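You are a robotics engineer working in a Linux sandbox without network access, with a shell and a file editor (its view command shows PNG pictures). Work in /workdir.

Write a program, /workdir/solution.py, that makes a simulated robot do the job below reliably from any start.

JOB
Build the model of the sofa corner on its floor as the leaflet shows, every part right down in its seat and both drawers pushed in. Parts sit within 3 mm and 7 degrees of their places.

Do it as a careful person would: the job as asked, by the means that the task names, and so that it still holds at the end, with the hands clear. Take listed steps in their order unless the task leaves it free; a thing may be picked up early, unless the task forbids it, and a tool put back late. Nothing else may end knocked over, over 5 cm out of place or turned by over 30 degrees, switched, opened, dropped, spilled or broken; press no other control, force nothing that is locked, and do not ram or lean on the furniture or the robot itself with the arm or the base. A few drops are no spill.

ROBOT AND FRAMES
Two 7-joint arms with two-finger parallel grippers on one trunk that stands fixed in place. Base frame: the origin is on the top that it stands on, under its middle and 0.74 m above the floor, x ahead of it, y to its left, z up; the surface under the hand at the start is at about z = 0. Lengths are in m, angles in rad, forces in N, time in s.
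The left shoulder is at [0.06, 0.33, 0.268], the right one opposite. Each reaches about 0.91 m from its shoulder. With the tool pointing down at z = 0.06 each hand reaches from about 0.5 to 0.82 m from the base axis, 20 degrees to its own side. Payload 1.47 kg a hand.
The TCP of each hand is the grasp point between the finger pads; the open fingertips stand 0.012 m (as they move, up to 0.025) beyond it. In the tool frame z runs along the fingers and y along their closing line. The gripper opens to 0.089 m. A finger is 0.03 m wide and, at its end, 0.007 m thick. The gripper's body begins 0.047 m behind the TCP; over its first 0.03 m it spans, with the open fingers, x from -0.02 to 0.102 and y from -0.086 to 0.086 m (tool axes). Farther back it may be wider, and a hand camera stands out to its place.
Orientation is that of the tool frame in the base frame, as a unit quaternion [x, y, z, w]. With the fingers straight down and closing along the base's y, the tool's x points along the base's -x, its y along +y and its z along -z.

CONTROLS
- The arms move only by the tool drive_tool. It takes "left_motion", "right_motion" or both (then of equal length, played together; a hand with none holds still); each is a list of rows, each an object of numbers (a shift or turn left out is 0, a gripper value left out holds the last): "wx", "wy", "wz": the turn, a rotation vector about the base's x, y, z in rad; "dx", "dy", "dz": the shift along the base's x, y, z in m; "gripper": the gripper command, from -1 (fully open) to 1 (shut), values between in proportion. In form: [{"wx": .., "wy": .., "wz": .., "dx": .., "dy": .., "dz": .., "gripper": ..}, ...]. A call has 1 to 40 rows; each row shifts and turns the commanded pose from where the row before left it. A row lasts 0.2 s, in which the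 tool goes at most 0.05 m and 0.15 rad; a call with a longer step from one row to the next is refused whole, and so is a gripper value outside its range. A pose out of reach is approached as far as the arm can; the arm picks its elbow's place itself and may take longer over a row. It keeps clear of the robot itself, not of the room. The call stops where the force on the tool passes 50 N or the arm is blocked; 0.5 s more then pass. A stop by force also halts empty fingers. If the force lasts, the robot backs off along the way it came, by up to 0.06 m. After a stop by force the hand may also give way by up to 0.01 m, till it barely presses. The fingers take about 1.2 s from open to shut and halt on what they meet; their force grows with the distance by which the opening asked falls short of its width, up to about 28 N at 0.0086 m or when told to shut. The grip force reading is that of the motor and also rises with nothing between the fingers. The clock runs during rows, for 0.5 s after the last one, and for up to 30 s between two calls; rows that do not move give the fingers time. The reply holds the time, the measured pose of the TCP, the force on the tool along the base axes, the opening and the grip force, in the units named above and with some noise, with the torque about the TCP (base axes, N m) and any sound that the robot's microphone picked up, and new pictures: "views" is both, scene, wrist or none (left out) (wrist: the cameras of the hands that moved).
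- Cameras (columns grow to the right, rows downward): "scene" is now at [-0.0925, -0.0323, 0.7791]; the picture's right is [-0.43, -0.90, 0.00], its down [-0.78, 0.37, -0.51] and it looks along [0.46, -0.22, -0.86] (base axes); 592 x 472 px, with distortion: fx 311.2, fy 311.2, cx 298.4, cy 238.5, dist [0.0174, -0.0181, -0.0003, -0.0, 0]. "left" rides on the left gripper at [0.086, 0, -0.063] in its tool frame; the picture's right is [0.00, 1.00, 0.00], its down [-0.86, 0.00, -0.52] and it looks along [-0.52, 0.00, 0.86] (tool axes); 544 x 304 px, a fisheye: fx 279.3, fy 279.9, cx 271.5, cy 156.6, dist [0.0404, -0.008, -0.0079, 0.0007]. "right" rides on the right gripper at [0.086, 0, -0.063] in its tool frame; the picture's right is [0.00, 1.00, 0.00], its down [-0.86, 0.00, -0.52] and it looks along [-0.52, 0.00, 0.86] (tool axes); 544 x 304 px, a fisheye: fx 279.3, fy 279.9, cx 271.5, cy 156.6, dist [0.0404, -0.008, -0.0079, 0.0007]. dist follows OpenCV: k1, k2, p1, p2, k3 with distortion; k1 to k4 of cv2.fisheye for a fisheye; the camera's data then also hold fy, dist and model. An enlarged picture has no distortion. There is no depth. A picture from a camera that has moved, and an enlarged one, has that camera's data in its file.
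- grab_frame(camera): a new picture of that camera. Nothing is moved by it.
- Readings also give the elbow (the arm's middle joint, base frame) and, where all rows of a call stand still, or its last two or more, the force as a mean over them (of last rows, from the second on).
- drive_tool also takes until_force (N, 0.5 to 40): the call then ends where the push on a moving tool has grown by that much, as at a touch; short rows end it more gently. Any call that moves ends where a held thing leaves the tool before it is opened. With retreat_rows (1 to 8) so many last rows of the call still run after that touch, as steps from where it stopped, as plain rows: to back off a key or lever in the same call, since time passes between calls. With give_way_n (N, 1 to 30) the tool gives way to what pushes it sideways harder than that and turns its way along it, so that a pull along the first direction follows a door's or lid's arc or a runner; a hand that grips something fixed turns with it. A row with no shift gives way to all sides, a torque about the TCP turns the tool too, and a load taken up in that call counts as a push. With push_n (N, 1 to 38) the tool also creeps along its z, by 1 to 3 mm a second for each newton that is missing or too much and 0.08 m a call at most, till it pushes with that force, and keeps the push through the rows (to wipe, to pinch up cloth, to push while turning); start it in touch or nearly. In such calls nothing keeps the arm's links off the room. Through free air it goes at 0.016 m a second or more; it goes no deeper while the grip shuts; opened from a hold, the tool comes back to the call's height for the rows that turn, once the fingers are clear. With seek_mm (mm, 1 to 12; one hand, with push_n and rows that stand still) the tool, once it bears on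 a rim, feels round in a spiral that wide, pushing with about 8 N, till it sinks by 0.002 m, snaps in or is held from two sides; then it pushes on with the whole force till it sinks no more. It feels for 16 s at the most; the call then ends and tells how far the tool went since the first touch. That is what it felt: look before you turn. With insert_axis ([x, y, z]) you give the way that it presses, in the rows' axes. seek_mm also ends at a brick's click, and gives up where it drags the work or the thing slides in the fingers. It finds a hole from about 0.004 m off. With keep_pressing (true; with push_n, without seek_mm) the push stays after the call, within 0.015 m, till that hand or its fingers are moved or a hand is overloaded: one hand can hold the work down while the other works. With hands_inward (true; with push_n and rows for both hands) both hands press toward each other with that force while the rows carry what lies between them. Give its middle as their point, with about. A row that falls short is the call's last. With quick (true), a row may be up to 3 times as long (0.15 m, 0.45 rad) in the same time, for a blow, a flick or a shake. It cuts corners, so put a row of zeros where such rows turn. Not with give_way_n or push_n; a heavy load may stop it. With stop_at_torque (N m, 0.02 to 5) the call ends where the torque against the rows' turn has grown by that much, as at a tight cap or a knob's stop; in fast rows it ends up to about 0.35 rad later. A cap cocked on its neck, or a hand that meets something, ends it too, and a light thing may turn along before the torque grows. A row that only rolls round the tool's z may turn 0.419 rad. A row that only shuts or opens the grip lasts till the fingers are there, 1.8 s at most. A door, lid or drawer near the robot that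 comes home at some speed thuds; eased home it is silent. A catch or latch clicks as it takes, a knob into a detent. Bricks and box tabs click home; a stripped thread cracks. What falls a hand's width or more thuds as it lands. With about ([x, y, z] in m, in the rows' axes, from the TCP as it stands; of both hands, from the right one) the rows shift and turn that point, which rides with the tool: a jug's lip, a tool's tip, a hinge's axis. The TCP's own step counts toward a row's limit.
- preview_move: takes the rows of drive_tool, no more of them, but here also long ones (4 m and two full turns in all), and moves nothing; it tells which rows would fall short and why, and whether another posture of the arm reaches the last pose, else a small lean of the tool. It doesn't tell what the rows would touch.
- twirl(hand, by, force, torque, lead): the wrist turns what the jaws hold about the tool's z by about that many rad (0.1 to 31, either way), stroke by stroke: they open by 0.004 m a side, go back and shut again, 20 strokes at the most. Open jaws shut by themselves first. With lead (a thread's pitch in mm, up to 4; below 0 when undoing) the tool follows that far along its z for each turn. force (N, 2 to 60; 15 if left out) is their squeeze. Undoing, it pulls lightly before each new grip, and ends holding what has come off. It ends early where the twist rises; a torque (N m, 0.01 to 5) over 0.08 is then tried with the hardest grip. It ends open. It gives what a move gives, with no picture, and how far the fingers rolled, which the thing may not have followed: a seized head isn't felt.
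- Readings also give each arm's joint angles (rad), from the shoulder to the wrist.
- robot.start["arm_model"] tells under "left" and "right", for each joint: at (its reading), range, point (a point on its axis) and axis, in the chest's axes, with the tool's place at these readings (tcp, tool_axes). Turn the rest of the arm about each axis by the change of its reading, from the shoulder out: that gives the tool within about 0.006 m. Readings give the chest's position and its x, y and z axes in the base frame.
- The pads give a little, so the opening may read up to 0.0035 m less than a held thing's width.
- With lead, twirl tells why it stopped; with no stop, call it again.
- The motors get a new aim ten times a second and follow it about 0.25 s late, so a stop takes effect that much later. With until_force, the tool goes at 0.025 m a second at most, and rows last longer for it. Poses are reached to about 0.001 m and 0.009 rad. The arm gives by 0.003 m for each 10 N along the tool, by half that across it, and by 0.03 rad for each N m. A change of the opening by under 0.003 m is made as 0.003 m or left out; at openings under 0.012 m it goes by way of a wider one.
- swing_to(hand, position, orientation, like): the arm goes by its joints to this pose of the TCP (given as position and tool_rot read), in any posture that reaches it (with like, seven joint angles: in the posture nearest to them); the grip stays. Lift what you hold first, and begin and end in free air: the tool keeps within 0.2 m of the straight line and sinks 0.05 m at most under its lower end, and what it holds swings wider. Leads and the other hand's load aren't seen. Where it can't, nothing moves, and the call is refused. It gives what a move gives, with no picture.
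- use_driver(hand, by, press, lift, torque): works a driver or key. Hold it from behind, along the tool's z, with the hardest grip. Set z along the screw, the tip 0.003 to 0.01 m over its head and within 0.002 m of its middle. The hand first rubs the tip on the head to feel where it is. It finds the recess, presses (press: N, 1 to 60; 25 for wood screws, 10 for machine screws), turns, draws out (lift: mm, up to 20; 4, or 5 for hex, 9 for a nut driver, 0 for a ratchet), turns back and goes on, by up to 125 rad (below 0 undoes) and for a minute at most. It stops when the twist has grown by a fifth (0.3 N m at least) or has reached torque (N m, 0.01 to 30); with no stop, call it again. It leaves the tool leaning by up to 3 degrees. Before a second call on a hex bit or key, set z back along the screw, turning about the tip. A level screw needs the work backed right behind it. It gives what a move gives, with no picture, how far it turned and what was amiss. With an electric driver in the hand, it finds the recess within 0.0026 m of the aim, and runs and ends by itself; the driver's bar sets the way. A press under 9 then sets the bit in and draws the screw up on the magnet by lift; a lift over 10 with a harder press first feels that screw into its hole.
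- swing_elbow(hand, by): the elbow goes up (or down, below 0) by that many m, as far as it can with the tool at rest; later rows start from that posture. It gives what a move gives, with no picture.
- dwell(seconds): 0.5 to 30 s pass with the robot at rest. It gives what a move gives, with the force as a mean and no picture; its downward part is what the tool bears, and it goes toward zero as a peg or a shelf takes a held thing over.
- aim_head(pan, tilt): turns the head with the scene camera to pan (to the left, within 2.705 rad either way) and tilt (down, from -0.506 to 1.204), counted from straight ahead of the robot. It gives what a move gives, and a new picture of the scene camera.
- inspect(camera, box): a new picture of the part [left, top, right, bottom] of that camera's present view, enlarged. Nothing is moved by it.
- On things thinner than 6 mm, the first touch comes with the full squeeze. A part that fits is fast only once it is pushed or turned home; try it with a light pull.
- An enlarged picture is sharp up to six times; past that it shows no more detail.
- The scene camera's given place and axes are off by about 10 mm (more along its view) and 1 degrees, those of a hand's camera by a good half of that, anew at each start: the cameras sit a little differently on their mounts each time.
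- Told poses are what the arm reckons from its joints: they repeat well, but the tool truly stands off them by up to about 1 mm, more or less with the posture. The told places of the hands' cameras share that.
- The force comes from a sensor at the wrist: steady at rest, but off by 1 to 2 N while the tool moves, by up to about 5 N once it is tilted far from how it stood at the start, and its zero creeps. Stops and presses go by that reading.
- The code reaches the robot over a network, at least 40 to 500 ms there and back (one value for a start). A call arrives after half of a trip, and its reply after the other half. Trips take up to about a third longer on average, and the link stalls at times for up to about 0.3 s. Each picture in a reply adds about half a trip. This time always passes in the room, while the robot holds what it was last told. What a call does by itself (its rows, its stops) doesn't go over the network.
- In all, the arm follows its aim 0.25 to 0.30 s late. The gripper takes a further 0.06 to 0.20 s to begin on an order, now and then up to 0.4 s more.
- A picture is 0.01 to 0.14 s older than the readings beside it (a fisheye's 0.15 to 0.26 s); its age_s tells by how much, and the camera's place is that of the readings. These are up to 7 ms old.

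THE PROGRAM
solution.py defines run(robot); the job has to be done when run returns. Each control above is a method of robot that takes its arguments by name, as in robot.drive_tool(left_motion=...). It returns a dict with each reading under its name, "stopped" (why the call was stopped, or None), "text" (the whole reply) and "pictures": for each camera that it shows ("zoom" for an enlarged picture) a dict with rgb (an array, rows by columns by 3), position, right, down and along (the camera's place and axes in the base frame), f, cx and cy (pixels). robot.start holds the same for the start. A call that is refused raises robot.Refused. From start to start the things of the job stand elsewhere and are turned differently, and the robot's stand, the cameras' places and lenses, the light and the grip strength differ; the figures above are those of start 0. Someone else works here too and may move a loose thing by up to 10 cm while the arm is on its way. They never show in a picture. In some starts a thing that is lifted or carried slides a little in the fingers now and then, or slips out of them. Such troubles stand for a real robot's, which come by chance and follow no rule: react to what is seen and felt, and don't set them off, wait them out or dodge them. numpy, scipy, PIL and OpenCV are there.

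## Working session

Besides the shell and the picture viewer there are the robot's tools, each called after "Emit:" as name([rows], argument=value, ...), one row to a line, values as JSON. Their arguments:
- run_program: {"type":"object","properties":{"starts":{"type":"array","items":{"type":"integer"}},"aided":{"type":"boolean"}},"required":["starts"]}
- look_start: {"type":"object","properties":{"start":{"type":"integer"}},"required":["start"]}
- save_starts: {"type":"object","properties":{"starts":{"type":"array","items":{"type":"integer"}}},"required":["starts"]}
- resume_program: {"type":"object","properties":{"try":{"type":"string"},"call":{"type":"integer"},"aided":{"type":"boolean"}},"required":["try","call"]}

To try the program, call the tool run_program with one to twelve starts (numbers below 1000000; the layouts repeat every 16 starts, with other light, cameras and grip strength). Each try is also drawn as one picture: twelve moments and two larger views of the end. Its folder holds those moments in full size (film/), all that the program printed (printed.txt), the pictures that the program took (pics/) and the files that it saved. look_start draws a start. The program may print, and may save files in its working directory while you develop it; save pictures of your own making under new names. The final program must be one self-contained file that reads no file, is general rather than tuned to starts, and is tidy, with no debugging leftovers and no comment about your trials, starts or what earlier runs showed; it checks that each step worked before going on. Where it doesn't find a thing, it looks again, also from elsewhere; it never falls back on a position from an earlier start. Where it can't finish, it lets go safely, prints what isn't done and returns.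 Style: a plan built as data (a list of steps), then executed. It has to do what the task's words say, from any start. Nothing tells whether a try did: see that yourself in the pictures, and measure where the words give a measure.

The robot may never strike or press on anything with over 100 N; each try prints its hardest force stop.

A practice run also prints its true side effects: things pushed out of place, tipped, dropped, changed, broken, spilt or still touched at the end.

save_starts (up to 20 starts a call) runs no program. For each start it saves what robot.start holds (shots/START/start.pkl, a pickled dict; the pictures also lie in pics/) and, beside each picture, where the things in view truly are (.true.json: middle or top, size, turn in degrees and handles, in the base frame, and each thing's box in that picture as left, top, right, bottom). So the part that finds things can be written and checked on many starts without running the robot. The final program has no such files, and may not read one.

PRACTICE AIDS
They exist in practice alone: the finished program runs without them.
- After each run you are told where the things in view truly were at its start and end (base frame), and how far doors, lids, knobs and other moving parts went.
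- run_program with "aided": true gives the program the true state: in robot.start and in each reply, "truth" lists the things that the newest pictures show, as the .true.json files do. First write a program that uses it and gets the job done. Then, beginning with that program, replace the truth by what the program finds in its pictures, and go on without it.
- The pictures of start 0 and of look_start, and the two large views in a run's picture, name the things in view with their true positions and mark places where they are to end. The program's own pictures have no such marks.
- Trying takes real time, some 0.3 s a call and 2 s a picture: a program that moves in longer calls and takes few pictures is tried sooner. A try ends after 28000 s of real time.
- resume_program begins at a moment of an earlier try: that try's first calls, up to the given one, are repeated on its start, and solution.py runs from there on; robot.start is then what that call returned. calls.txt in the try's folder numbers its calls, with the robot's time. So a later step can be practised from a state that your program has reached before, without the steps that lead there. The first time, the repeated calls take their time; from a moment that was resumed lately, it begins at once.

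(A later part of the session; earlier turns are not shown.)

```bash
cd /workdir && cat src/f_sight.py src/fa_spot.py
```

```text
# ---------------------------------------------------------------------------
# Finding the floor, and setting the cameras right by it
# ---------------------------------------------------------------------------

FLOOR_TOP = FLOOR.shape.high[2]


def plan_view(view, image, low, high, z, cell):
    """The picture as seen from straight above, rows along x and columns along y; and where it is known."""
    x, y = np.meshgrid(np.arange(low[0], high[0], cell), np.arange(low[1], high[1], cell), indexing="ij")
    local = apply(inv(view.T), np.stack([x, y, np.full_like(x, z)], -1))
    pixels = view.pixel(local)
    return sample(image, pixels), view.holds(pixels) & (local[..., 2] > 0)


def spot_floor(view, middle, reach, yaws):
    """The pose at which the pattern of the floor's dark holes fits the picture best."""
    cell, half = 3 * MM, 85
    low = np.array(middle[:2]) - reach - half * cell
    grey, known = plan_view(view, view.smooth.mean(2), low, 2 * np.array(middle[:2]) - low, FLOOR_TOP, cell)
    around = cv2.morphologyEx(grey, cv2.MORPH_CLOSE, np.ones((21, 21)))
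    dark = (np.clip(1.3 - 1.5 * grey / (around + 1), 0, 0.8) * known).astype(np.float32)
    starts = FLOOR.shape.edges[:, 0]
    rings = np.split(starts, np.flatnonzero(norm(starts[1:] - FLOOR.shape.edges[:-1, 1], axis=1) > 0) + 1)
    best = (-np.inf, None)
    for yaw in yaws:
        pattern = np.zeros((2 * half + 1, 2 * half + 1), np.float32)
        for ring in rings:
            corners = apply(upright(0, 0, 0, yaw), ring)[:, 1::-1] / cell + half
            cv2.fillConvexPoly(pattern, np.round(corners * 8).astype(np.int32), 1.0, shift=3)
        pattern = cv2.GaussianBlur(pattern, (0, 0), 1.0) - cv2.GaussianBlur(pattern, (0, 0), 5.0)
        _, score, _, (column, row) = cv2.minMaxLoc(cv2.matchTemplate(dark, pattern, cv2.TM_CCORR))
        if score > best[0]:
            best = score, upright(*(low + (np.array([row, column]) + half) * cell), 0, yaw)
    return best[1]


def fit_freely(view, shape, pose, slack, widths, cover=()):
    """Fit all six freedoms of a pose in one view; returns the pose and the fit."""
    found = fit([view], shape, lambda v, x: inv(v.T) @ pose @ twist(x), np.zeros(6), slack, cover=cover, widths=widths)
    return pose @ twist(found.x), found


def sight_floor(view, guess, reach, turn):
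    """The floor's pose in a view of a camera that may still be off by a centimetre, and the fit."""
    pose = spot_floor(view, guess[:3, 3], reach, yaw_of(guess) + grid((turn, 2 * DEG))[:, 0])
    for widths in ((4, 3, 2, 1.5), (1.2, 0.8, 0.6, 0.5)):
        pose, found = fit_freely(view, FLOOR.shape, pose, [0.02] * 3 + [0.04] * 3, widths)
    return pose, found


def solve_fix(sightings, floor, slack):
    """From (told camera, floor in the camera's frame) pairs: the camera's fix, the floor, and the misfit of each."""
    marks = np.array(rectangle(20, -20, 30, 240, 160)) * MM

    def misfits(x):
        true = apply(floor @ upright(x[6], x[7], 0, x[8]), marks)
        return np.array([apply(told @ twist(x[:6]) @ local, marks) - true for told, local in sightings])

    x = least_squares(lambda x: np.r_[misfits(x).ravel() / (0.3 * MM), x / slack], np.zeros(9), loss="soft_l1", x_scale=MM).x
    return twist(x[:6]), floor @ upright(x[6], x[7], 0, x[8]), norm(misfits(x), axis=2).mean(1)


def calibrate(views, floor):
    """A hand camera's fix from its views of the floor, the high ones first; also the floor and each view's misfit."""
    slack = np.array([0.01] * 3 + [0.015] * 3 + [0.03, 0.03, 0.05])
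    fix, sightings = np.eye(4), {}
    for index in [*range(len(views))] * 2:
        view = views[index]
        view.T = view.told @ fix
        if len(sightings) < 3:
            pose, found = sight_floor(view, floor, 0.04, 4 * DEG)
        else:
            pose, found = fit_freely(view, FLOOR.shape, floor, [0.003] * 3 + [0.006] * 3, (1.5, 1.0, 0.7, 0.5, 0.4, 0.3))
        sightings.pop(index, None)
        if found.match > 0.8:
            sightings[index] = view.told, inv(view.T) @ pose
        if sightings:
            fix, floor, misfits = solve_fix(list(sightings.values()), floor, slack)
    return fix, floor, misfits if sightings else []


# ---------------------------------------------------------------------------
# Finding the parts by their colours and outlines
# ---------------------------------------------------------------------------

COARSE = 2
KIT_REACH = 0.68      # what lies farther from the floor than this is more likely somebody else's
TINT_NOISE = np.array([0.03, 0.04, 0.25], np.float32)


def tints(colours):
    red, green, blue = np.moveaxis(np.log(colours + 8), -1, 0)
    return np.stack([red - green, green - blue, green], -1)


def table_tint(views, floor):
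    """The table's colour in one camera, from round the floor."""
    points = apply(floor, grid((0.3, 0.01), (0.2, 0.01), (0, 1)) + FLOOR.shape.middle * (1, 1, 0))
    found = []
    for view in views:
        pixels = view.project(points)
        keep = view.holds(pixels) & ~view.covered(points + 1 * MM * UP, [(FLOOR.shape, floor)])
        found.append(sample(view.smooth, pixels)[0][keep])
    return np.median(tints(np.vstack(found)), 0)


class Tinted:
    """A view at half size, as the difference of its colours from the bare table nearby."""

    def __init__(self, view, table):
        self.view, self.maps = view, {}
        tint = tints(view.smooth[::COARSE, ::COARSE]) - table.astype(np.float32)
        ground = 0
        for tolerance in (2.5, 1.2):
            bare = np.exp(-0.5 * (((tint - ground) / (tolerance * TINT_NOISE)) ** 2).sum(2, keepdims=True))
            ground = cv2.GaussianBlur(tint * bare, (0, 0), 10) / (cv2.GaussianBlur(bare, (0, 0), 10)[..., None] + 0.03)
        self.tint = (tint - ground * np.float32((1, 1, 0.5))) / TINT_NOISE

    def likeness(self, kind):
        """From 0 to 1, how much of each pixel has the colour of this kind."""
        for colour in set(kind.colours) - set(self.maps):
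            aim = np.float32(colour) / TINT_NOISE
            share = np.clip(self.tint @ aim / (aim @ aim), 0, 1.6)
            stray = norm(self.tint - share[..., None] * aim, axis=2) / (1.5 + 0.2 * share * norm(aim))
            self.maps[colour] = np.minimum(share, 1) * np.exp(-0.5 * stray ** 2)
        return np.max([self.maps[colour] for colour in kind.colours], 0)

    def on_level(self, pixels, z):
        """Where the lines of sight through these pixels of the half-size picture cross a height."""
        view = self.view
        rays = np.insert((np.atleast_2d(pixels) * COARSE - view.centre) / view.focal, 2, 1, 1) @ view.T[:3, :3].T
        return view.eye + rays * ((z - view.eye[2]) / np.minimum(rays[:, 2:], -0.05))

    def stencil(self, thing):
        """The thing's silhouette less a band round it, and the pixel of its corner."""
        outlines = [self.view.project(cloud) / COARSE for cloud in thing.coloured]
        corner = np.floor(np.vstack(outlines).min(0)).astype(int) - 4
        inside = np.zeros(np.clip(np.ceil(np.vstack(outlines).max(0)).astype(int) + 5 - corner, 1, 600)[::-1], np.uint8)
        for outline in outlines:
            cv2.fillConvexPoly(inside, cv2.convexHull(np.round((outline - corner) * 8).astype(np.int32)), 1, shift=3)
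        band = cv2.dilate(inside, np.ones((7, 7))) - inside
        return np.float32(inside / max(inside.sum(), 1) - band / max(band.sum(), 1)), corner

    def slide(self, thing, likeness, reach):
        """Slide the thing over its support, by up to reach pixels, to where its colour fills it best."""
        stencil, corner = self.stencil(thing)
        size = np.array(stencil.shape[::-1]) + 2 * reach
        patch = cv2.warpAffine(likeness, np.c_[np.eye(2), reach - corner], tuple(size), flags=cv2.INTER_NEAREST)
        _, score, _, place = cv2.minMaxLoc(cv2.matchTemplate(patch, stencil, cv2.TM_CCORR))
        pixel = self.view.project(thing.middle) / COARSE + place - reach
        return score, Thing(thing.kind, shifted(thing.pose, self.on_level(pixel, thing.middle[2])[0] - thing.middle))

    def patches(self, kind, z, cover):
        """Places at this height where the picture has a patch of the kind's colour."""
        likeness = self.likeness(kind)
        scale = self.view.focal[0] / COARSE / (1.3 * (self.view.eye[2] - z))
        size = max(1.0, 0.3 * scale * np.prod(kind.shape.high - kind.shape.low) ** (1 / 3))
        blob = cv2.GaussianBlur(likeness, (0, 0), size) - cv2.GaussianBlur(likeness, (0, 0), 2.5 * size)
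        peaks = np.argwhere((blob > 0.12) & (blob == cv2.dilate(blob, np.ones((int(4 * size) | 1,) * 2))))[:, ::-1]
        points = self.on_level(peaks, z)
        return points[self.view.holds(peaks * COARSE, 4) & in_reach(points) & ~self.view.covered(points, cover)]

    def contrast(self, thing, cover):
        """How much more of its colour lies inside the thing's outline than outside; None if too little is in view."""
        if not self.view.holds(self.view.project(thing.middle)):
            return None
        stencil, corner = self.stencil(thing)
        means = []
        for part, z, least in ((stencil > 0, thing.middle[2], 0.55), (stencil < 0, 1 * MM, 0.25)):
            pixels = np.argwhere(part)[::1 + part.sum() // 200, ::-1] + corner
            free = self.view.holds(pixels * COARSE) & ~self.view.covered(self.on_level(pixels, z), cover)
            if free.sum() <= least * len(free):
                return None
            means.append(self.likeness(thing.kind)[tuple(pixels[free].T[::-1])].mean())
        return means[0] - means[1]


def in_reach(points):
    return (points[..., 0] > -0.1) & (points[..., 0] < 0.75) & (np.abs(points[..., 1]) < 1.0)


def slid(pose, x):
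    """The pose shifted over the table by x[0] and x[1], and turned on the spot by x[2]."""
    return frame(pose[:3, 3] + (x[0], x[1], 0), upright(0, 0, 0, x[2])[:3, :3] @ pose[:3, :3])


def half_turned(thing):
    about = upright(*thing.middle)
    return Thing(thing.kind, about @ upright(0, 0, 0, np.pi) @ inv(about) @ thing.pose)


def spins_freely(thing):
    return thing.kind.turns == ROUND and abs(thing.pose[2, 2]) > 0.9


def refit(thing, views, cover, reach, turn, widths=(1.2, 0.7, 0.4, 0.3, 0.3)):
    """The thing where its edges fit these views, up to reach and turn from where it was thought to be; and the fit."""
    turn = 1e-6 if spins_freely(thing) else turn
    cell = reach / 8
    steps = grid((reach, cell), (reach, cell), (turn, max(cell / thing.kind.shape.radius, turn / 8)))
    found = fit(views, thing.kind.shape, lambda v, x: inv(v.T) @ slid(thing.pose, x), np.zeros(3), [reach, reach, turn],
                cover=cover, search=(steps, 1.5 * reach + turn * thing.kind.shape.radius, 0.7 * cell), widths=widths)
    return Thing(thing.kind, slid(thing.pose, found.x)), found


def proposals(kind, tinted, supports, cover):
    """Things of this kind that would explain a patch of colour in one of the views, with their scores."""
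    found = []
    for seen, support, rest in itertools.product(tinted, supports, kind.rests):
        model = Thing(kind, raised(rest, support))
        likeness = seen.likeness(kind)
        sweep = 0 if spins_freely(model) else 360 if kind.turns != 2 or rest is not kind.rests[0] else 180
        for point in seen.patches(kind, model.middle[2], cover):
            reach = int((0.8 if kind.mirrors else 0.5) * kind.shape.radius * seen.view.focal[0] / COARSE / norm(point - seen.view.eye)) + 3
            yaws = np.arange(0, sweep + 1, 10 if kind.shape.radius > 0.05 else 15) * DEG
            turned_ones = [Thing(kind, upright(0, 0, 0, yaw) @ model.pose) for yaw in yaws]
            found.append(max((seen.slide(Thing(kind, shifted(t.pose, point - t.middle)), likeness, reach) for t in turned_ones),
                             key=lambda pair: pair[0]))
    return sorted((pair for pair in found if pair[0] > 0.25), key=lambda pair: -pair[0])


def alike(a, b, reach, turn):
    """Whether two things of one kind stand much the same."""
    if norm(a.middle - b.middle) > reach:
        return False
    agree = dot(a.pose[:3, :3].T, b.pose[:3, :3].T)
    return agree[2] > np.cos(turn) and (a.kind.turns == ROUND or np.abs(agree).min() > np.cos(turn))


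def appraise(thing, tinted, cover, reach=10 * MM):
    """The thing fitted to the views that show it from different sides, and from 0 to 1 how well they bear it out."""
    showing, sides = [], []
    for seen in sorted(tinted, key=lambda t: norm(t.view.project(thing.middle) / t.view.size - 0.5)):
        side = unit(seen.view.eye - thing.middle)
        if len(showing) < 5 and all(side @ other < 0.995 for other in sides) and seen.contrast(thing, cover) is not None:
            showing.append(seen)
            sides.append(side)
    if not showing:
        return 0.0, thing
    views, widths = [seen.view for seen in showing], (2, 1.3, 1)
    thing, found = refit(thing, views, cover, reach, 12 * DEG, widths)
    if thing.kind.turns == 1:
        thing, found = max((thing, found), refit(half_turned(thing), views, cover, 3 * MM, 2 * DEG, widths), key=lambda pair: pair[1].evidence)
    contrasts = [seen.contrast(thing, cover) or 0.0 for seen in showing]
    thing.info = ([round(float(c),2) for c in contrasts], round(float(found.match), 2)); thing.views=views
    return np.mean(np.clip([*contrasts, 0.2], 0, 0.6)) / 0.6 * found.match ** 2, thing


def discover(kind, count, tinted, room, supports=(0.0,)):
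    """Add up to count things of this kind that the views show to the room."""
    cover, taken, tried, rated = room.cover(), room.blocks(), [], []
    for _, thing in proposals(kind, tinted, supports, cover):
        if len(tried) < 6 + 4 * count and not any(alike(thing, t, 7 * MM, 20 * DEG) for t in tried) \
                and clearance(thing.blocks, taken) > -8 * MM:
            tried.append(thing)
            merit, thing = appraise(thing, tinted, cover)
            aside = abs(apply(inv(room.floor.pose), thing.middle)[0])
            merit *= np.interp(aside, (KIT_REACH - 0.08, KIT_REACH), (1, 0.4))
            rated += [(merit * (1.0 if thing.pose[2, 2] > 0.9 else 0.6), thing)] * bool(merit > 0.15)
    found = []
    LOG.append((kind, [r for r in rated if clearance(r[1].blocks, taken) > -3 * MM]))
    for _, thing in sorted(rated, key=lambda pair: -pair[0]):
        if len(found) < count and clearance(thing.blocks, room.blocks()) > -3 * MM:
            found.append(thing)
            room.things.append(thing)
    return found


def find_leaflet(view, floor):
    """The leaflet that leans behind the floor."""
    guesses = [Thing(LEAFLET, floor @ upright(x, y)) for x, y, _ in grid((0.2, 0.05), (0.05, 0.05), (0, 1)) + (0, 0.19, 0)]
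    return max((refit(guess, [view], (), 0.032, 8 * DEG, (8, 5, 4)) for guess in guesses), key=lambda pair: pair[1].evidence)
```

```bash
cd /workdir && cat src/g_moves.py src/h_survey.py
```

```text
# ---------------------------------------------------------------------------
# What stands on the table, and the arms' ways through it
# ---------------------------------------------------------------------------

TABLE = block((-500, 1500), (-1500, 1500), (-100, 0))
UNKNOWN_HEIGHT = 160    # mm: how tall things are taken to be until they are known
UPWARD, ACROSS, DOWNWARD = slice(0, 7), slice(6, 31), slice(30, 37)


def pointing_down(position, yaw, tilt=0.0):
    """A tool frame whose camera looks toward yaw; tilt raises its view."""
    return upright(*position, yaw) @ frame(turn=(0, -tilt, 0)) @ DOWN


def ways(foot, start, goal):
    """Paths from one tool frame to another, cheapest first: up, round the arm's foot at one height, and down."""
    along = np.r_[np.zeros(6), np.linspace(0, 1, 25), np.ones(6)]
    ends = np.array([start[:3, 3], goal[:3, 3]]) - foot
    bearing = np.interp(along, (0, 1), np.arctan2(ends[:, 1], ends[:, 0]))
    radius = np.interp(along, (0, 1), norm(ends[:, :2], axis=1))
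    short = yaw_of(goal @ inv(start))
    options = []
    for turn in (short, short - np.copysign(2 * np.pi, short)):
        rest = turn_of(upright(0, 0, 0, -turn) @ goal @ inv(start))
        turns = Rotation.from_rotvec(np.outer(along, turn * UP)) * Rotation.from_rotvec(np.outer(along, rest))
        path = np.tile(np.eye(4), (len(along), 1, 1))
        path[:, :3, :3] = turns.as_matrix() @ start[:3, :3]
        low, high = np.sort(ends[:, 2])
        levels = [(low + rise, 0.1 - rise / 4) for rise in (0, 0.03, 0.06, 0.11) if low + rise < high - 0.02]
        levels += [(high + rise, rise) for rise in (0, 0.025, 0.05, 0.09, 0.14, 0.21)]
        for (level, rise), bulge in itertools.product(levels, (0, 0.08, -0.08, 0.16)):
            r = radius + bulge * np.sqrt(np.abs(np.sin(np.pi * along)))
            z = np.interp(np.arange(len(along)), (0, 6, 30, 36), (ends[0, 2], level, level, ends[1, 2]))
            path[:, :3, 3] = foot + np.c_[r * np.cos(bearing), r * np.sin(bearing), z]
            options.append((rise + 0.6 * abs(bulge) + 0.04 * abs(turn), path.copy()))
    return np.array([path for _, path in sorted(options, key=lambda option: option[0])])


class Room:
    """The things known to be on the table, and the blocks of what is only to be kept clear of."""

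    def __init__(self, rig):
        self.things, self.bounds, self.fixtures = [], [], [TABLE, *TRUNK]
        self.fixtures += [capsule(arm.chain.foot, arm.chain.points[0], 0.058) for arm in rig.arms]

    def of(self, kind):
        return [thing for thing in self.things if thing.kind is kind]

    @property
    def floor(self):
        return self.of(FLOOR)[0]

    def blocks(self, without=()):
        return [*self.fixtures, *self.bounds, *(b for t in self.things if t not in without for b in t.blocks)]

    def fence(self, kit):
        """Keep clear of the wall behind the leaflet, and of whatever stands to either side of these things."""
        wall = apply(self.of(LEAFLET)[0].pose, (0, 0.175, 0))[0] / MM
        self.bounds = [block((wall, 1500), (-1500, 1500), (0, 1500))]
        if kit:
            across = np.vstack([thing.corners for thing in kit])[:, 1] / MM
            for side in (-1500, across.min() - 65), (across.max() + 65, 1500):
                self.bounds += [block((-100, wall), side, (0, UNKNOWN_HEIGHT)), block((wall - 150, wall), side, (0, 280))]

    def cover(self, without=()):
        return [(t.kind.shape, t.pose) for t in self.things if t not in without]


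class Mover:
    """Plans and makes the arms' moves. One arm works while the other is parked."""

    def __init__(self, rig, room):
        self.rig, self.room = rig, room

    def robot_blocks(self, arm):
        """The parked arm, and this one's own column."""
        other = self.rig.other(arm)
        parked = np.vstack([other.chain.links(other.parking)[0],
                            carried(other.chain.forward(other.parking)[0][0], hand_blocks(OPEN))])
        parked[:, 4, 0] += 0.01
        return [*parked, capsule(arm.chain.foot + 0.07 * UP, arm.chain.points[0], 0.066)]

    def obstacles(self, arm, without=()):
        return [*self.room.blocks(without), *self.robot_blocks(arm)]

    def arm_room(self, arm, q, obstacles):
        """The least of the links' clearance and of the joints' leeway (0.1 rad counting as 0.01 m)."""
        flat = q.reshape(-1, 7)
        links = clearance(arm.chain.links(flat)[:, 4:], obstacles) - 0.004
        return np.minimum(links, 0.1 * (arm.chain.leeway(flat) - 0.03)).reshape(q.shape[:-1])

    def routes(self, arm, start, q, goal, gap=OPEN, load=None):
        """The open paths to a tool frame with their last postures. load is a thing and its pose in the tool frame."""
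        obstacles = self.obstacles(arm, load[:1] if load else ())
        paths = ways(arm.chain.foot, start, goal)
        aside = np.minimum(*(norm(paths[..., :2, 3] - end[:2, 3], axis=2) for end in (start, goal)))
        need = np.full(aside.shape, 1 * MM)
        need[:, ACROSS] = np.minimum(3 * MM + 0.3 * aside[:, ACROSS], 12 * MM)
        room = clearance(carried(paths, hand_blocks(gap)), obstacles) - need
        room[:, :6] -= np.minimum(room[:, :1] - 1 * MM, 0)
        if load:
            cargo = carried(paths[:, 6:] @ load[1], load[0].kind.bulk)
            room[:, 6:] = np.minimum(room[:, 6:], clearance(cargo, obstacles) - need[:, 6:])
        paths = paths[room.min(1) >= 0]
        if not len(paths):
            return []
        postures, miss = arm.chain.follow(paths, q)
        room = self.arm_room(arm, postures, obstacles)
        good = (miss < 1 * MM) & (room[:, -1] >= 0) & (room.min(1) >= np.minimum(room[:, 0] - 2 * MM, 0))
        return list(zip(paths[good], postures[good, -1]))

    def go(self, arm, goal, gap=OPEN, load=None):
        """Bring the tool to a frame; False if there is no way."""
        self.park(self.rig.other(arm))
        for path, _ in self.routes(arm, arm.aim, arm.q, goal, gap, load)[:6]:
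            if arm.can_follow(path[1:]):
                stopped = arm.drive(path[UPWARD], path[ACROSS], path[DOWNWARD], rest=2, pace=0.03 if load else 0.045,
                                    grip=None if load else gap)
                if stopped:
                    raise Trouble(f"the {arm.name} arm was stopped: {stopped}")
                return True
        return False

    def rise(self, arm):
        """Bring the empty hand up to where it can swing."""
        high = arm.chain.forward(arm.chain.above(arm.aim))[0][0]
        climb = high[2, 3] - arm.aim[2, 3]
        if climb < 0.02:
            return
        if norm((arm.aim[:3, 3] - arm.chain.foot)[:2]) > 0.3 and arm.can_follow([raised(arm.aim, climb)]):
            arm.drive(raised(arm.aim, climb), rest=0)
        elif not self.go(arm, high, arm.gap):
            arm.drive(raised(shifted(arm.aim, -0.06 * arm.aim[:3, 2]), 0.08), rest=0)

    def approaches(self, arm, goal, gap):
        """The routes to a tool frame from the poised posture above it."""
        above = arm.chain.above(goal)
        return self.routes(arm, arm.chain.forward(above)[0][0], above, goal, gap)

    def visit(self, arm, goal, gap=OPEN):
        """Bring the empty hand to a tool frame from a fresh posture above it; False if there is no way."""
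        if not self.approaches(arm, goal, gap):
            return False
        self.park(self.rig.other(arm))
        self.rise(arm)
        arm.swing(arm.chain.above(goal))
        return self.go(arm, goal, gap)

    def line(self, arm, start, q, goal):
        """The posture at the end of a straight move, or None if the arm can't make it."""
        path = np.array(paced([start, goal], 0.02))
        postures, miss = arm.chain.follow(path[None], q)
        return postures[0, -1] if miss[0] < 1 * MM and self.arm_room(arm, postures, self.obstacles(arm)).min() >= 0 else None

    def park(self, arm):
        if not arm.parked:
            self.rise(arm)
            arm.swing(arm.parking)
            arm.parked = True

    def park_both(self):
        """Park first the arm that has less far to go."""
        for arm in sorted(self.rig.arms, key=lambda a: abs(a.q[0] - a.parking[0])):
            self.park(arm)

    @property
    def working_arms(self):
        return [arm for arm in self.rig.arms if arm.table_tint is not None]


# ---------------------------------------------------------------------------
# Looking round the table
# ---------------------------------------------------------------------------

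STOCK = {WINDOW: 1, BASE: 1, BACK: 1, SIDEBOARD: 1, LEG_RACK: 1, TOP: 1, PAD: 2, ARMREST: 2, DRAWER: 2,
         STAND: 1, VASE: 1, SHADE: 1, TRESTLE: 2, LEG: 4}
HEAD_TILT = 1.04
CALIBRATION_VIEWS = (((-110, -90, 220), -2.4), ((110, -80, 230), -0.3), ((-20, 60, 220), 1.8),     # place over the floor, yaw
                     ((90, 30, 130), 0.8), ((-90, 10, 130), -1.3), ((0, -90, 120), -2.6))


class Surveyor:
    """Finds out what stands where."""

    def __init__(self, rig, room, mover):
        self.rig, self.room, self.mover = rig, room, mover

    def find_floor(self):
        """Find the floor and the leaflet behind it with the head camera."""
        self.mover.park_both()
        for pan in (0.0, -0.5, 0.5):
            view = self.rig.turn_head(pan, HEAD_TILT)
            guess = spot_floor(view, (0.35, 0), np.array([0.25, 0.55]), np.arange(0, 360, 3) * DEG)
            pose, found = sight_floor(self.rig.picture(apply(guess, FLOOR.shape.middle), 2.5), guess, 0.02, 4 * DEG)
            if found.match > 0.7:
                self.room.things.append(Thing(FLOOR, upright(*guess[:2, 3], 0, yaw_of(pose))))
                self.room.things.append(find_leaflet(view, self.room.floor.pose)[0])
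                self.room.fence(())
                return
        raise Trouble("the model's floor is not to be seen")

    def calibrate_hands(self):
        """Set both hand cameras right by views of the floor from several sides."""
        floor, height = self.room.floor, (0, UNKNOWN_HEIGHT)
        (left, front, _), (right, rear, _) = FLOOR.shape.low / MM, FLOOR.shape.high / MM
        unknown = list(carried(floor.pose, [block((-900, left), (-400, 400), height), block((right, 900), (-400, 400), height),
                                            block((left, right), (rear, 400), height), block((left, right), (-400, front), height)]))
        self.room.fixtures += unknown
        for arm in sorted(self.rig.arms, key=lambda a: -norm(a.chain.foot - floor.middle)):
            side, views = np.sign(arm.chain.foot[1]), []
            for (x, y, z), yaw in CALIBRATION_VIEWS:
                for nearer, higher in ((0, 0), (50, 0), (-60, 0), (100, 0), (100, 50), (170, 50), (240, 50)):
                    place = apply(floor.pose, np.array((side * (x - nearer), y, z + higher)) * MM)
                    if self.mover.visit(arm, pointing_down(place, side * yaw)):
                        views.append(arm.wide_picture())
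                        break
            fix, pose, misfits = calibrate(views, floor.pose)
            print(arm.name, len(views), np.round(np.array(misfits) * 1e3, 2))
            if len(misfits) < 3 or np.median(misfits) > 1 * MM:
                print(f"The {arm.name} hand's camera could not be set right; that hand stays idle.")
                continue
            arm.fix, floor.pose, arm.table_tint = fix, pose, table_tint(views, pose)
        del self.room.fixtures[-len(unknown):]

    def calibrate_head(self):
        self.mover.park_both()
        floor, views, sightings = self.room.floor, [], []
        for pan in (0.4, 0.0, -0.4):
            self.rig.turn_head(pan + np.arctan2(floor.middle[1], floor.middle[0] + 0.1), HEAD_TILT)
            views.append(self.rig.picture(floor.middle, 3))
            pose, found = sight_floor(views[-1], floor.pose, 0.04, 4 * DEG)
            if found.match > 0.7:
                sightings.append((views[-1].told, inv(views[-1].T) @ pose))
        if sightings:
            self.rig.head_fix = solve_fix(sightings, floor.pose, np.array([0.01] * 3 + [0.015] * 3 + [1e-5] * 3))[0]
        self.rig.table_tint = table_tint(views, floor.pose)

    def robot_cover(self, looking=None):
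        """The robot's own links, as they hide the table from the head or from this arm's hand."""
        blocks = list(TRUNK)
        for arm in self.rig.arms:
            links, hand = arm.chain.links(arm.q)[0], carried(arm.tool, hand_blocks(arm.gap))
            blocks += [*links[:4], hand[6]] if arm is looking else [*links, *hand]
        return as_cover(blocks)

    def head_views(self, places):
        self.mover.park_both()
        found, cover = [], self.robot_cover()
        for place in places:
            if not self.rig.head.holds(self.rig.head.project(np.array(place)), 110) or not found:
                self.rig.turn_head(float(np.arctan2(place[1], place[0] + 0.1)), HEAD_TILT)
            view = self.rig.picture(np.array(place), 3)
            view.cover = cover
            found.append(Tinted(view, self.rig.table_tint))
        return found

    def hand_view(self, arm):
        view = arm.wide_picture()
        view.cover += self.robot_cover(arm)
        return Tinted(view, arm.table_tint)

    def views_all_round(self, offset=0.0):
        """Views of the whole table from the head and from both hands; offset shifts the hands' viewpoints."""
        middle = self.room.floor.middle
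        found = self.head_views([(x, middle[1] + y, 0) for y in (0.45, 0.15, -0.15, -0.45) for x in (0.18, 0.48)])
        for arm in self.mover.working_arms:
            for count, bearing in enumerate(np.arange(-1.4, 1.41, 0.35) + offset):
                above = arm.chain.forward(arm.chain.poised(bearing))[0][0][:3, 3]
                if abs(above[1] - middle[1]) < KIT_REACH + 0.05 and above[1] * np.sign(arm.chain.foot[1]) > -0.1:
                    inward = pointing_down(above, bearing + np.pi + 0.35 * (-1) ** count, -0.1)
                    outward = pointing_down(above, bearing, -0.2)
                    for tool in (inward, outward)[:2 - count % 2]:
                        if self.mover.visit(arm, tool):
                            found.append(self.hand_view(arm))
        return found

    def missing(self):
        return {kind: count - len(self.room.of(kind)) for kind, count in STOCK.items() if count > len(self.room.of(kind))}

    def take_stock(self):
        """Find all parts of the kit, looking again from elsewhere for those not seen at first."""
        tinted = []
        for offset in (0.0, 0.17):
            if self.missing():
                tinted += self.views_all_round(offset)
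            for kind, count in self.missing().items():
                for thing in discover(kind, count, tinted, self.room):
                    if kind is WINDOW:
                        self.room.things.append(Thing(WINDOW_RACK, thing.pose @ inv(WINDOW.rests[0])))
        return tinted
```

```bash
cd /workdir && cat src/i_grasp.py src/j_work.py src/k_plan.py
```

```text
# ---------------------------------------------------------------------------
# Choosing the hand, the grasp and the way for carrying a part
# ---------------------------------------------------------------------------

PAD_HALF, PAD_LENGTH = 15 * MM, 30 * MM
STEEPEST = 62 * DEG
MARGINS = {9 * MM: 0.0, 5 * MM: 0.15, 2.5 * MM: 0.5}      # how far each finger stands off the part, and the cost
LEAST_ROOM = 1.4 * MM


@dataclass
class Holds:
    """Ways to hold a part: tool frames in its frame, with the width gripped, the cost and a number for each orientation."""
    frames: np.ndarray
    widths: np.ndarray
    costs: np.ndarray
    groups: np.ndarray


@functools.cache
def holds_of(kind):
    found, group = [], 0
    for rank, (axis, *ranges) in enumerate(kind.grips):
        low, high = np.array(ranges).T * MM
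        width, size = high[axis] - low[axis], (high - low) * (np.arange(3) != axis)
        cells = np.clip(size // MM, 1, 40).astype(int)
        face = (np.indices(cells).reshape(3, -1).T + 0.5) / cells * size - size / 2
        area = np.prod(np.delete(size, axis))
        for sign, angle in itertools.product((1,) if kind.turns == ROUND else BOTH, np.arange(0, 360, 15) * DEG):
            y = sign * np.eye(3)[axis]
            z = Rotation.from_rotvec(angle * y).apply(np.roll(y, 1))
            turn = np.c_[np.cross(y, z), y, z]
            across, _, along = (face @ turn).T
            spacing = max(4 * MM, across.max() / 10)
            shift, tip = grid((min(across.max() + 9 * MM, 0.05), spacing), (14 * MM, 2 * MM)).T
            tip = tip + 18 * MM - np.abs(size @ np.abs(z)) / 2
            touch = (np.abs(across - shift[:, None]) < PAD_HALF) & (np.abs(along - tip[:, None] + PAD_LENGTH / 2) < PAD_LENGTH / 2)
            share = touch.mean(1) * area / min(area, 420e-6)
            middle = touch @ face / np.maximum(touch.sum(1, keepdims=True), 1)
            lever = norm((middle + (low + high) / 2 - kind.shape.middle)[:, :2], axis=1)
            cost = 1.5 * np.clip(1 - share, 0, 1) + lever / 0.04 + 0.4 * np.abs(middle @ turn[:, 0] - shift) / PAD_HALF + 0.4 * rank
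            cost += 0.2 * np.abs(tip - middle @ z - 9 * MM) / PAD_LENGTH
            frames = np.tile(frame(turn=turn), (len(tip), 1, 1))
            frames[:, :3, 3] = (low + high) / 2 + np.outer(shift, turn[:, 0]) + np.outer(tip - fingertip(width), z)
            good = touch.mean(1) > min(0.5, 45e-6 / area)
            for gap in (width + 2 * MM, width + 10 * MM):
                good &= clearance(carried(frames, hand_blocks(gap)), kind.blocks, 2 * MM) > 0.4 * MM
            good &= clearance(carried(frames, hand_blocks(width)[6:]), kind.blocks, 6 * MM) > 5 * MM
            found.append((frames[good], np.full(good.sum(), width), cost[good], np.full(good.sum(), group)))
            group += 1
    return Holds(*map(np.concatenate, zip(*found)))


def spins(turns):
    count = 24 if turns == ROUND else turns
    return np.array([upright(0, 0, 0, 2 * np.pi * k / count) for k in range(count)])


def hand_room(tools, gaps, obstacles):
    """The least clearance of the hand at these frames, with the fingers at any of the gaps."""
    return np.min([clearance(carried(tools, hand_blocks(gap)), obstacles, 8 * MM) for gap in gaps], 0)


def stances(tools, widths, usable, obstacles):
    """The cost of standing at each tool frame (a row for each hold), and the best opening of the fingers there."""
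    tilt = np.arccos(np.clip(-tools[..., 2, 2], -1, 1))
    usable = usable[:, None] & (tilt < STEEPEST) & (np.abs(tools[..., 2, 1]) < 0.15)
    costs, openings = np.full(usable.shape, np.inf), np.zeros(usable.shape)
    for width in np.unique(widths):
        these = usable & (widths == width)[:, None]
        height, shut = hand_room(tools[these], [width], [TABLE]), hand_room(tools[these], [width], obstacles)
        for margin, price in MARGINS.items():
            gap = min(width + 2 * margin, OPEN)
            room = np.minimum(shut, hand_room(tools[these], [gap], obstacles))
            cost = price + 1.2 * (1 - room / (8 * MM)) ** 2 + 0.6 * np.clip(1 - height / (4 * MM), 0, 1) + 1.2 * tilt[these]
            cost[np.minimum(room, height) < LEAST_ROOM] = np.inf
            openings[these] = np.where(cost < costs[these], gap, openings[these])
            costs[these] = np.minimum(cost, costs[these])
    return costs, openings


@dataclass
class Target:
    """Where a part is to go: its pose, the way of its last straight move, and in how many turns it may stand there."""
    pose: np.ndarray
    turns: int
    entry: np.ndarray


@dataclass
class Carry:
    arm: Arm
    thing: Thing
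    width: float
    spin: np.ndarray        # how a round thing is taken to be turned where it stands
    hold: np.ndarray        # the tool in the thing's frame
    opening: float
    look: float             # how far above the grasp the hand stops to look
    landing: np.ndarray     # the thing's pose at the end
    standoff: np.ndarray    # from there to where the carrying ends
    release: float

    @property
    def grasp(self):
        return self.thing.pose @ self.spin @ self.hold


class Planner:
    def __init__(self, room, mover):
        self.room, self.mover = room, mover

    def reach_costs(self, arm, tools, costs, openings, groups):
        """The costs of these stances with what is awkward in them for this arm, and its last joint's angle."""
        costs, obstacles = costs.copy(), self.mover.obstacles(arm)
        for gap in np.unique(openings[np.isfinite(costs)]):
            these = np.isfinite(costs) & (openings == gap)
            costs[these] += np.where(hand_room(tools[these], [gap], self.mover.robot_blocks(arm)) > 2 * MM, 0, np.inf)
        result, roll = np.full(costs.shape, np.inf), np.zeros(costs.shape)
        cells = [(rows, rows[costs[rows, column].argmin()], column) for rows in (np.flatnonzero(groups == g) for g in np.unique(groups))
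                 for column in range(costs.shape[1]) if np.isfinite(costs[rows, column]).any()]
        if cells:
            goals = np.array([tools[row, column] for _, row, column in cells])
            q, miss = arm.chain.solve(goals, arm.chain.above(goals), 14)
            room = self.mover.arm_room(arm, q, obstacles)
            reach = norm(arm.chain.forward(q)[1][:, 4] - arm.chain.points[0], axis=1)
            cost = np.clip(1 - room / 0.02, 0, 1) + np.clip(reach - 0.5, 0, 1) / 0.2 + 0.1 * np.abs(q[:, 6]) + 0.15 * arm.parked
            for (rows, _, column), c, angle in zip(cells, np.where((miss < 1 * MM) & (room >= 0), cost, np.inf), q[:, 6]):
                result[rows, column], roll[rows, column] = c, angle
        return costs + result, roll

    def standoff(self, thing, target):
        """The shortest step back from the target that leaves the thing clear of everything."""
        obstacles = self.room.blocks([thing])
        for more in np.arange(8, 120, 4) * MM:
            step = -target.entry - more * unit(target.entry)
            if clearance(carried(shifted(target.pose, step), thing.kind.bulk), obstacles) > 6 * MM:
                break
        return step

    def options(self, thing, target):
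        """The grasps that suit both ends, best first."""
        holds, obstacles = holds_of(thing.kind), self.room.blocks([thing])[1:]
        ends, usable = [], np.ones(len(holds.costs), bool)
        for pose, turns in ((thing.pose, ROUND if thing.kind.turns == ROUND else 1), (target.pose, target.turns)):
            tools = pose @ spins(turns) @ holds.frames[:, None]
            costs, openings = stances(tools, holds.widths, usable, obstacles)
            usable = np.isfinite(costs).any(1)
            ends.append((tools, costs, openings, spins(turns)))
        (picks, pick_costs, openings, pick_spins), (places, place_costs, releases, place_spins) = ends
        pick_costs[~usable] = np.inf
        place_costs += 1.0 * np.clip(places[..., :3, 0] @ unit(target.entry) * (target.entry[2] == 0), 0, 1)
        standoff, found = self.standoff(thing, target), []
        for arm in self.mover.working_arms:
            pick, pick_roll = self.reach_costs(arm, picks, pick_costs, openings, holds.groups)
            place, place_roll = self.reach_costs(arm, places, place_costs, releases, holds.groups)
            for group in np.unique(holds.groups[usable]):
                rows = np.flatnonzero(usable & (holds.groups == group))
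                total = ((holds.costs[:, None] + pick)[rows, :, None] + place[rows, None]
                         + 0.1 * np.abs(pick_roll[rows, :, None] - place_roll[rows, None]))
                for i, j in np.argwhere(np.isfinite(total).any(0)):
                    found.append((total[:, i, j].min(), arm, group, rows[total[:, i, j].argmin()], i, j))
        for cost, arm, group, row, i, j in sorted(found, key=lambda option: option[0]):
            yield (arm, group, "pick", i), (arm, group, "place", j), Carry(
                arm, thing, holds.widths[row], pick_spins[i], holds.frames[row], openings[row, i], 0.0,
                target.pose @ place_spins[j], standoff, releases[row, j])
            self.cost = cost

    def carry(self, thing, target, tries=14):
        """A way to take the thing to the target in one grasp, or None."""
        barred = set()
        for pick, place, carry in self.options(thing, target):
            if not barred & {pick, place}:
                q = self.reach_grasp(carry)
                if q is not None and self.reach_landing(carry, q):
                    return carry
                barred.add(pick if q is None else place)
                if len(barred) >= tries:
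                    break
        return None

    def reach_grasp(self, carry):
        """The arm's posture at the grasp if it gets there, by way of a halt above it."""
        arm, grasp = carry.arm, carry.grasp
        tips = apply(grasp, (0, 0, fingertip(carry.opening)))[2]
        for above in (0.035, 0.06, 0.02, 0.1):
            carry.look = carry.thing.corners[:, 2].max() + above - tips
            for _, q in self.mover.approaches(arm, raised(grasp, carry.look), carry.opening)[:1]:
                return self.mover.line(arm, raised(grasp, carry.look), q, grasp)
        return None

    def reach_landing(self, carry, q):
        place = carry.landing @ carry.hold
        hover = shifted(place, carry.standoff)
        routes = self.mover.routes(carry.arm, carry.grasp, q, hover, carry.width, (carry.thing, inv(carry.hold)))
        return any(self.mover.line(carry.arm, hover, q, place) is not None for _, q in routes[:2])

    def free_places(self, thing, rest, near):
        """Targets on the bare table with room round them, those near a point first."""
        spots = grid((0.24, 0.03), (0.6, 0.03), (0, 1)) + (0.34, 0, 0)
        radius = norm((apply(rest, thing.kind.shape.corners))[:, :2], axis=1).max()
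        room = clearance(capsule(spots, spots + 0.15 * UP, radius)[:, None], self.room.blocks([thing])[1:], 0.06)
        cost = norm(spots - near, axis=1) + 6 * (0.06 - room)
        chosen = []
        for spot in spots[np.argsort(cost)][:(room > 0.015).sum()]:
            if len(chosen) < 5 and all(norm(spot - other) > 0.1 for other in chosen):
                chosen.append(spot)
                for yaw in (0,) if spins_freely(Thing(thing.kind, rest)) else np.array((-90, 0, 90, 180)) * DEG:
                    yield Target(upright(*spot, yaw) @ rest, ROUND if spins_freely(Thing(thing.kind, rest)) else 1, -2 * MM * UP)

    def could_go_on(self, thing, place, target):
        """Whether the thing could be taken to the target from another place."""
        pose, thing.pose = thing.pose, place.pose
        try:
            return self.carry(thing, target, 4) is not None
        finally:
            thing.pose = pose

    def detour(self, thing, target):
        """A carry to a free place from which the target is easier to reach, or None."""
        present = max(thing.kind.rests, key=lambda rest: rest[2, :3] @ thing.pose[2, :3])
        between = np.array([0.42, np.clip((thing.middle[1] + target.pose[1, 3]) / 2, -0.2, 0.2), 0])
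        for rest in [thing.kind.rests[0]] + [present] * (present is not thing.kind.rests[0]):
            for place in self.free_places(thing, rest, between):
                carry = self.carry(thing, place, 4)
                if carry and self.could_go_on(thing, place, target):
                    return carry, place
        return None


# ---------------------------------------------------------------------------
# Picking up, carrying and seating
# ---------------------------------------------------------------------------

TOUCH = 5.0             # N
CREEP = 1.2 * MM        # a row's length where a touch is expected
LOW_HOVER = 7 * MM      # how far before the mouth of the seat the last picture is taken
SEATED = 1.5 * MM


class Lost(Trouble):
    """A part is not where it was thought to be."""

    def __init__(self, thing, how):
        super().__init__(f"the {thing.kind.name} {how}")
        self.thing = thing


def refit_held(view, kind, hold, cover):
    """The tool's frame in the held part's as a picture shows it, with the part where it was or slid in the fingers."""
    down = -view.tool[2, :3]
    axes = frame(turn=np.c_[np.cross((0, 1, 0), down), (0, 1, 0), down]) @ frame((0, 0, 0.015))

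    def pose(x):
        return axes @ twist(x) @ inv(axes) @ inv(hold)

    def place(v, x):
        return inv(v.T) @ v.tool @ pose(x)

    still = fit([view], kind.shape, place, np.zeros(6), np.array([0.3, 0.4, 0.3, 4, 6, 8]) * MM, cover, widths=(0.7, 0.4, 0.3))
    steps = grid((0, 1), (0, 1), (0.008, 0.001), (0, 1), (0.2, 0.02), (0, 1)) + (0, 0, 0.005, 0, 0, 0)
    moved = fit([view], kind.shape, place, np.zeros(6), np.array([0.5, 0.4, 8, 6, 150, 10]) * MM, cover,
                (steps, 0.015 + 0.2 * kind.shape.radius, 0.6 * MM))
    found = moved if moved.match > still.match + 0.08 else still
    say("held", kind.name, "still", still.x * 1e3, still.match, "moved", moved.x * 1e3, moved.match)
    return inv(pose(found.x)), found


class Worker:
    """Does the handling of one part at a time."""

    def __init__(self, room, mover):
        self.room, self.mover = room, mover

    def look_at(self, arm, thing):
        """Set the pose of a loose part and its neighbours right from a picture close by."""
        view = arm.picture(thing.middle, thing.kind.shape.radius + 0.035)
        cover = self.room.cover([thing])
        found, result = refit(thing, [view], cover, 8 * MM, 10 * DEG)
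        if thing.kind.turns == 1:
            found, result = max((found, result), refit(half_turned(found), [view], cover, 3 * MM, 2 * DEG), key=lambda pair: pair[1].evidence)
        say("look", thing.kind.name, (found.middle - thing.middle) * 1e3, yaw_of(found.pose @ inv(thing.pose)) / DEG, result.match, result.seen)
        show("look", view, [found])
        if result.match < 0.55:
            raise Lost(thing, "is not where it was seen")
        thing.pose = found.pose

    def pick(self, carry):
        """Take hold of the part; its hold in the carry is then the measured one."""
        arm, thing = carry.arm, carry.thing
        if not self.mover.visit(arm, raised(carry.grasp, carry.look), carry.opening):
            raise Trouble(f"there is no way to the {thing.kind.name}")
        planned = carry.grasp
        self.look_at(arm, thing)
        change = step_between(planned, carry.grasp)
        if norm(change[:3]) > 0.012 or norm(change[3:]) > 0.25 \
                or hand_room(carry.grasp[None], (carry.width, carry.opening), self.room.blocks([thing]))[0] < 1 * MM:
            raise Trouble(f"the {thing.kind.name} needs another grasp")
        arm.drive(raised(carry.grasp, carry.look - 0.012), rest=0)
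        if arm.drive(carry.grasp, pace=0.005, until_force=TOUCH):
            arm.drive(raised(arm.aim, 0.04))
            raise Lost(thing, "was in the way of the fingers")
        arm.set_gap(0.0)
        thing.pose = thing.pose @ carry.spin
        view = arm.picture(thing.middle, thing.kind.shape.radius + 0.008)
        found, result = refit(thing, [view], self.room.cover([thing]), 3 * MM, 4 * DEG)
        say("grip", arm.gap * 1e3, carry.width * 1e3, (inv(arm.tool) @ np.r_[found.middle - thing.middle, 0])[:3] * 1e3, yaw_of(found.pose @ inv(thing.pose)) / DEG, result.match, result.seen)
        show("grip", view, [found])
        if not holding(carry) or result.match < 0.4:
            self.let_go(arm, carry.opening, 0.04 * UP)
            raise Lost(thing, "could not be gripped")
        thing.pose, carry.hold = found.pose, inv(found.pose) @ view.tool

    def let_go(self, arm, gap, away):
        arm.set_gap(gap)
        arm.drive(shifted(arm.aim, away), pace=0.015)

    def bring(self, carry):
        arm = carry.arm
        if not self.mover.go(arm, shifted(carry.landing, carry.standoff) @ carry.hold, carry.width, (carry.thing, inv(carry.hold))):
            self.let_go(arm, carry.opening, 0.04 * UP)
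            raise Trouble(f"there is no way for the {carry.thing.kind.name}")

    def sight_seat(self, carry, carrier):
        """The tool frame at which the held part is in its seat, from a picture of both."""
        arm, thing, floor = carry.arm, carry.thing, self.room.floor
        if not holding(carry):
            raise Lost(thing, "slipped out of the fingers")
        thing.pose = arm.tool @ inv(carry.hold)
        view = arm.picture(carry.landing[:3, 3], 0.11)
        carry.hold, result = refit_held(view, thing.kind, carry.hold, self.room.cover([thing]))
        thing.pose = view.tool @ inv(carry.hold)
        seen, r1 = fit_freely(view, FLOOR.shape, floor.pose, np.array([1.5, 1.5, 0.7, 2, 2, 4]) * MM, (1.2, 0.7, 0.4, 0.3), self.room.cover([floor]))
        error = seen @ inv(floor.pose)
        say("floor", r1.x * 1e3, r1.spread[:3] * 1e3, r1.match, r1.seen)
        if carrier is not floor:
            cover = [(shape, error @ pose) for shape, pose in self.room.cover([carrier, thing])] + [(thing.kind.shape, thing.pose)]
            slack = np.array([1.5, 1.5, 0.4, 2, 2, 1e-3 if carrier.kind.turns == ROUND else 10]) * MM
            seen, r2 = fit_freely(view, carrier.kind.shape, error @ carrier.pose, slack, (1.2, 0.7, 0.4, 0.3), cover)
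            say("carrier", r2.x * 1e3, r2.spread[:3] * 1e3, r2.match, r2.seen)
        show("seat", view, [thing, Thing(carrier.kind, seen)])
        return seen @ inv(carrier.pose) @ carry.landing @ carry.hold

    def seat(self, carry, carrier, entry):
        """Put the carried part home in its seat and let go."""
        arm, way = carry.arm, unit(entry)
        goal = self.sight_seat(carry, carrier)
        if norm(carry.standoff) > norm(entry) + LOW_HOVER + 6 * MM:
            arm.drive(shifted(goal, carry.standoff + 3 * MM * way), rest=0)
            arm.drive(shifted(goal, -entry - LOW_HOVER * way), pace=0.005, rest=2, until_force=TOUCH)
            goal = self.sight_seat(carry, carrier)
        for attempt in range(4):
            arm.drive(shifted(goal, -entry - 6 * MM * way), shifted(goal, -entry - 2.5 * MM * way), rest=1)
            stopped = arm.drive(shifted(goal, 3 * MM * way), pace=CREEP, rest=0, until_force=TOUCH)
            short = (goal[:3, 3] - arm.tool[:3, 3]) @ way
            say("insert", stopped, "short", short * 1e3, "off", step_between(goal, arm.tool) * 1e3, arm.force)
            if short < SEATED:
                break
            if attempt == 0:
                arm.drive(shifted(arm.aim, -3 * MM * way))
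                goal = self.sight_seat(carry, carrier)
            else:
                arm.play([{}] * 2, push_n=8, seek_mm=3, insert_axis=way.tolist())
                short = (goal[:3, 3] - arm.tool[:3, 3]) @ way
                say("seek", short * 1e3, step_between(goal, arm.tool) * 1e3, arm.rig.reading["text"][:300])
                break
        carry.thing.pose = carry.landing
        self.let_go(arm, carry.release, -0.012 * way)
        arm.drive(raised(arm.aim, 0.04), rest=2)
        view = arm.picture(carry.thing.middle, carry.thing.kind.shape.radius + 0.03)
        pose, result = fit_freely(view, carry.thing.kind.shape, carry.landing, np.array([2, 2, 2, 20, 20, 20]) * MM, (1.5, 1, 0.6, 0.4), self.room.cover([carry.thing]))
        say("after", result.x * 1e3, result.match, result.seen)
        show("after", view, [Thing(carry.thing.kind, pose)])

    def set_down(self, carry):
        """Stand the carried part on the table and let go."""
        arm, thing = carry.arm, carry.thing
        if not holding(carry):
            raise Lost(thing, "slipped out of the fingers")
        thing.pose = arm.tool @ inv(carry.hold)
        view = arm.picture(thing.middle, thing.kind.shape.radius + 0.02)
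        carry.hold, _ = refit_held(view, thing.kind, carry.hold, ())
        goal = carry.landing @ carry.hold
        arm.drive(raised(goal, 6 * MM))
        arm.drive(raised(goal, -3 * MM), pace=CREEP, rest=0, until_force=3.0)
        thing.pose = carry.landing
        self.let_go(arm, carry.release, 0.04 * UP)


def holding(carry):
    return abs(carry.arm.gap - carry.width + 1.5 * MM) < 3.5 * MM


# ---------------------------------------------------------------------------
# The plan, in the leaflet's order
# ---------------------------------------------------------------------------

@dataclass
class Step:
    name: str
    kind: Kind
    carrier: Kind           # the part that holds the seat
    seat: tuple             # where the part's origin ends, in the carrier's frame (mm)
    travel: tuple           # its way from the mouth of the seat to the end (mm)


INTO_FLOOR, ONTO_PINS = (0, 0, -10), (0, 0, -7.8)
PLAN = [
    Step("rear left leg", LEG, FLOOR, (-66, 17, 20), INTO_FLOOR),
    Step("rear right leg", LEG, FLOOR, (66, 17, 20), INTO_FLOOR),
    Step("front left leg", LEG, FLOOR, (-66, -17, 20), INTO_FLOOR),
    Step("front right leg", LEG, FLOOR, (66, -17, 20), INTO_FLOOR),
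    Step("sofa base", BASE, FLOOR, (0, 0, 52.4), (0, 0, -6.6)),
    Step("left seat pad", PAD, BASE, (-32.7, -8.2, 16), ONTO_PINS),
    Step("right seat pad", PAD, BASE, (32.7, -8.2, 16), ONTO_PINS),
    Step("sofa back", BACK, BASE, (0, 21.2, 16), ONTO_PINS),
    Step("left armrest", ARMREST, BASE, (-75.2, -8.2, 16), ONTO_PINS),
    Step("right armrest", ARMREST, BASE, (75.2, -8.2, 16), ONTO_PINS),
    Step("left trestle", TRESTLE, FLOOR, (-32, -94, 20), INTO_FLOOR),
    Step("right trestle", TRESTLE, FLOOR, (32, -94, 20), INTO_FLOOR),
    Step("table top", TOP, FLOOR, (0, -94, 61.4), (0, 0, -8.6)),
    Step("lamp stand", STAND, FLOOR, (-120, 22, 20), INTO_FLOOR),
    Step("lampshade", SHADE, STAND, (0, 0, 100), (0, 0, -12)),
    Step("sideboard", SIDEBOARD, FLOOR, (152, 26, 20), INTO_FLOOR),
    Step("vase", VASE, SIDEBOARD, (26, 0, 69.4), (0, 0, -8)),
    Step("left drawer", DRAWER, SIDEBOARD, (-24, -9, 46.6), (0, 35, 0)),
    Step("right drawer", DRAWER, SIDEBOARD, (24, -9, 46.6), (0, 35, 0)),
    Step("window", WINDOW, FLOOR, (0, 66, 20), INTO_FLOOR),
]
```

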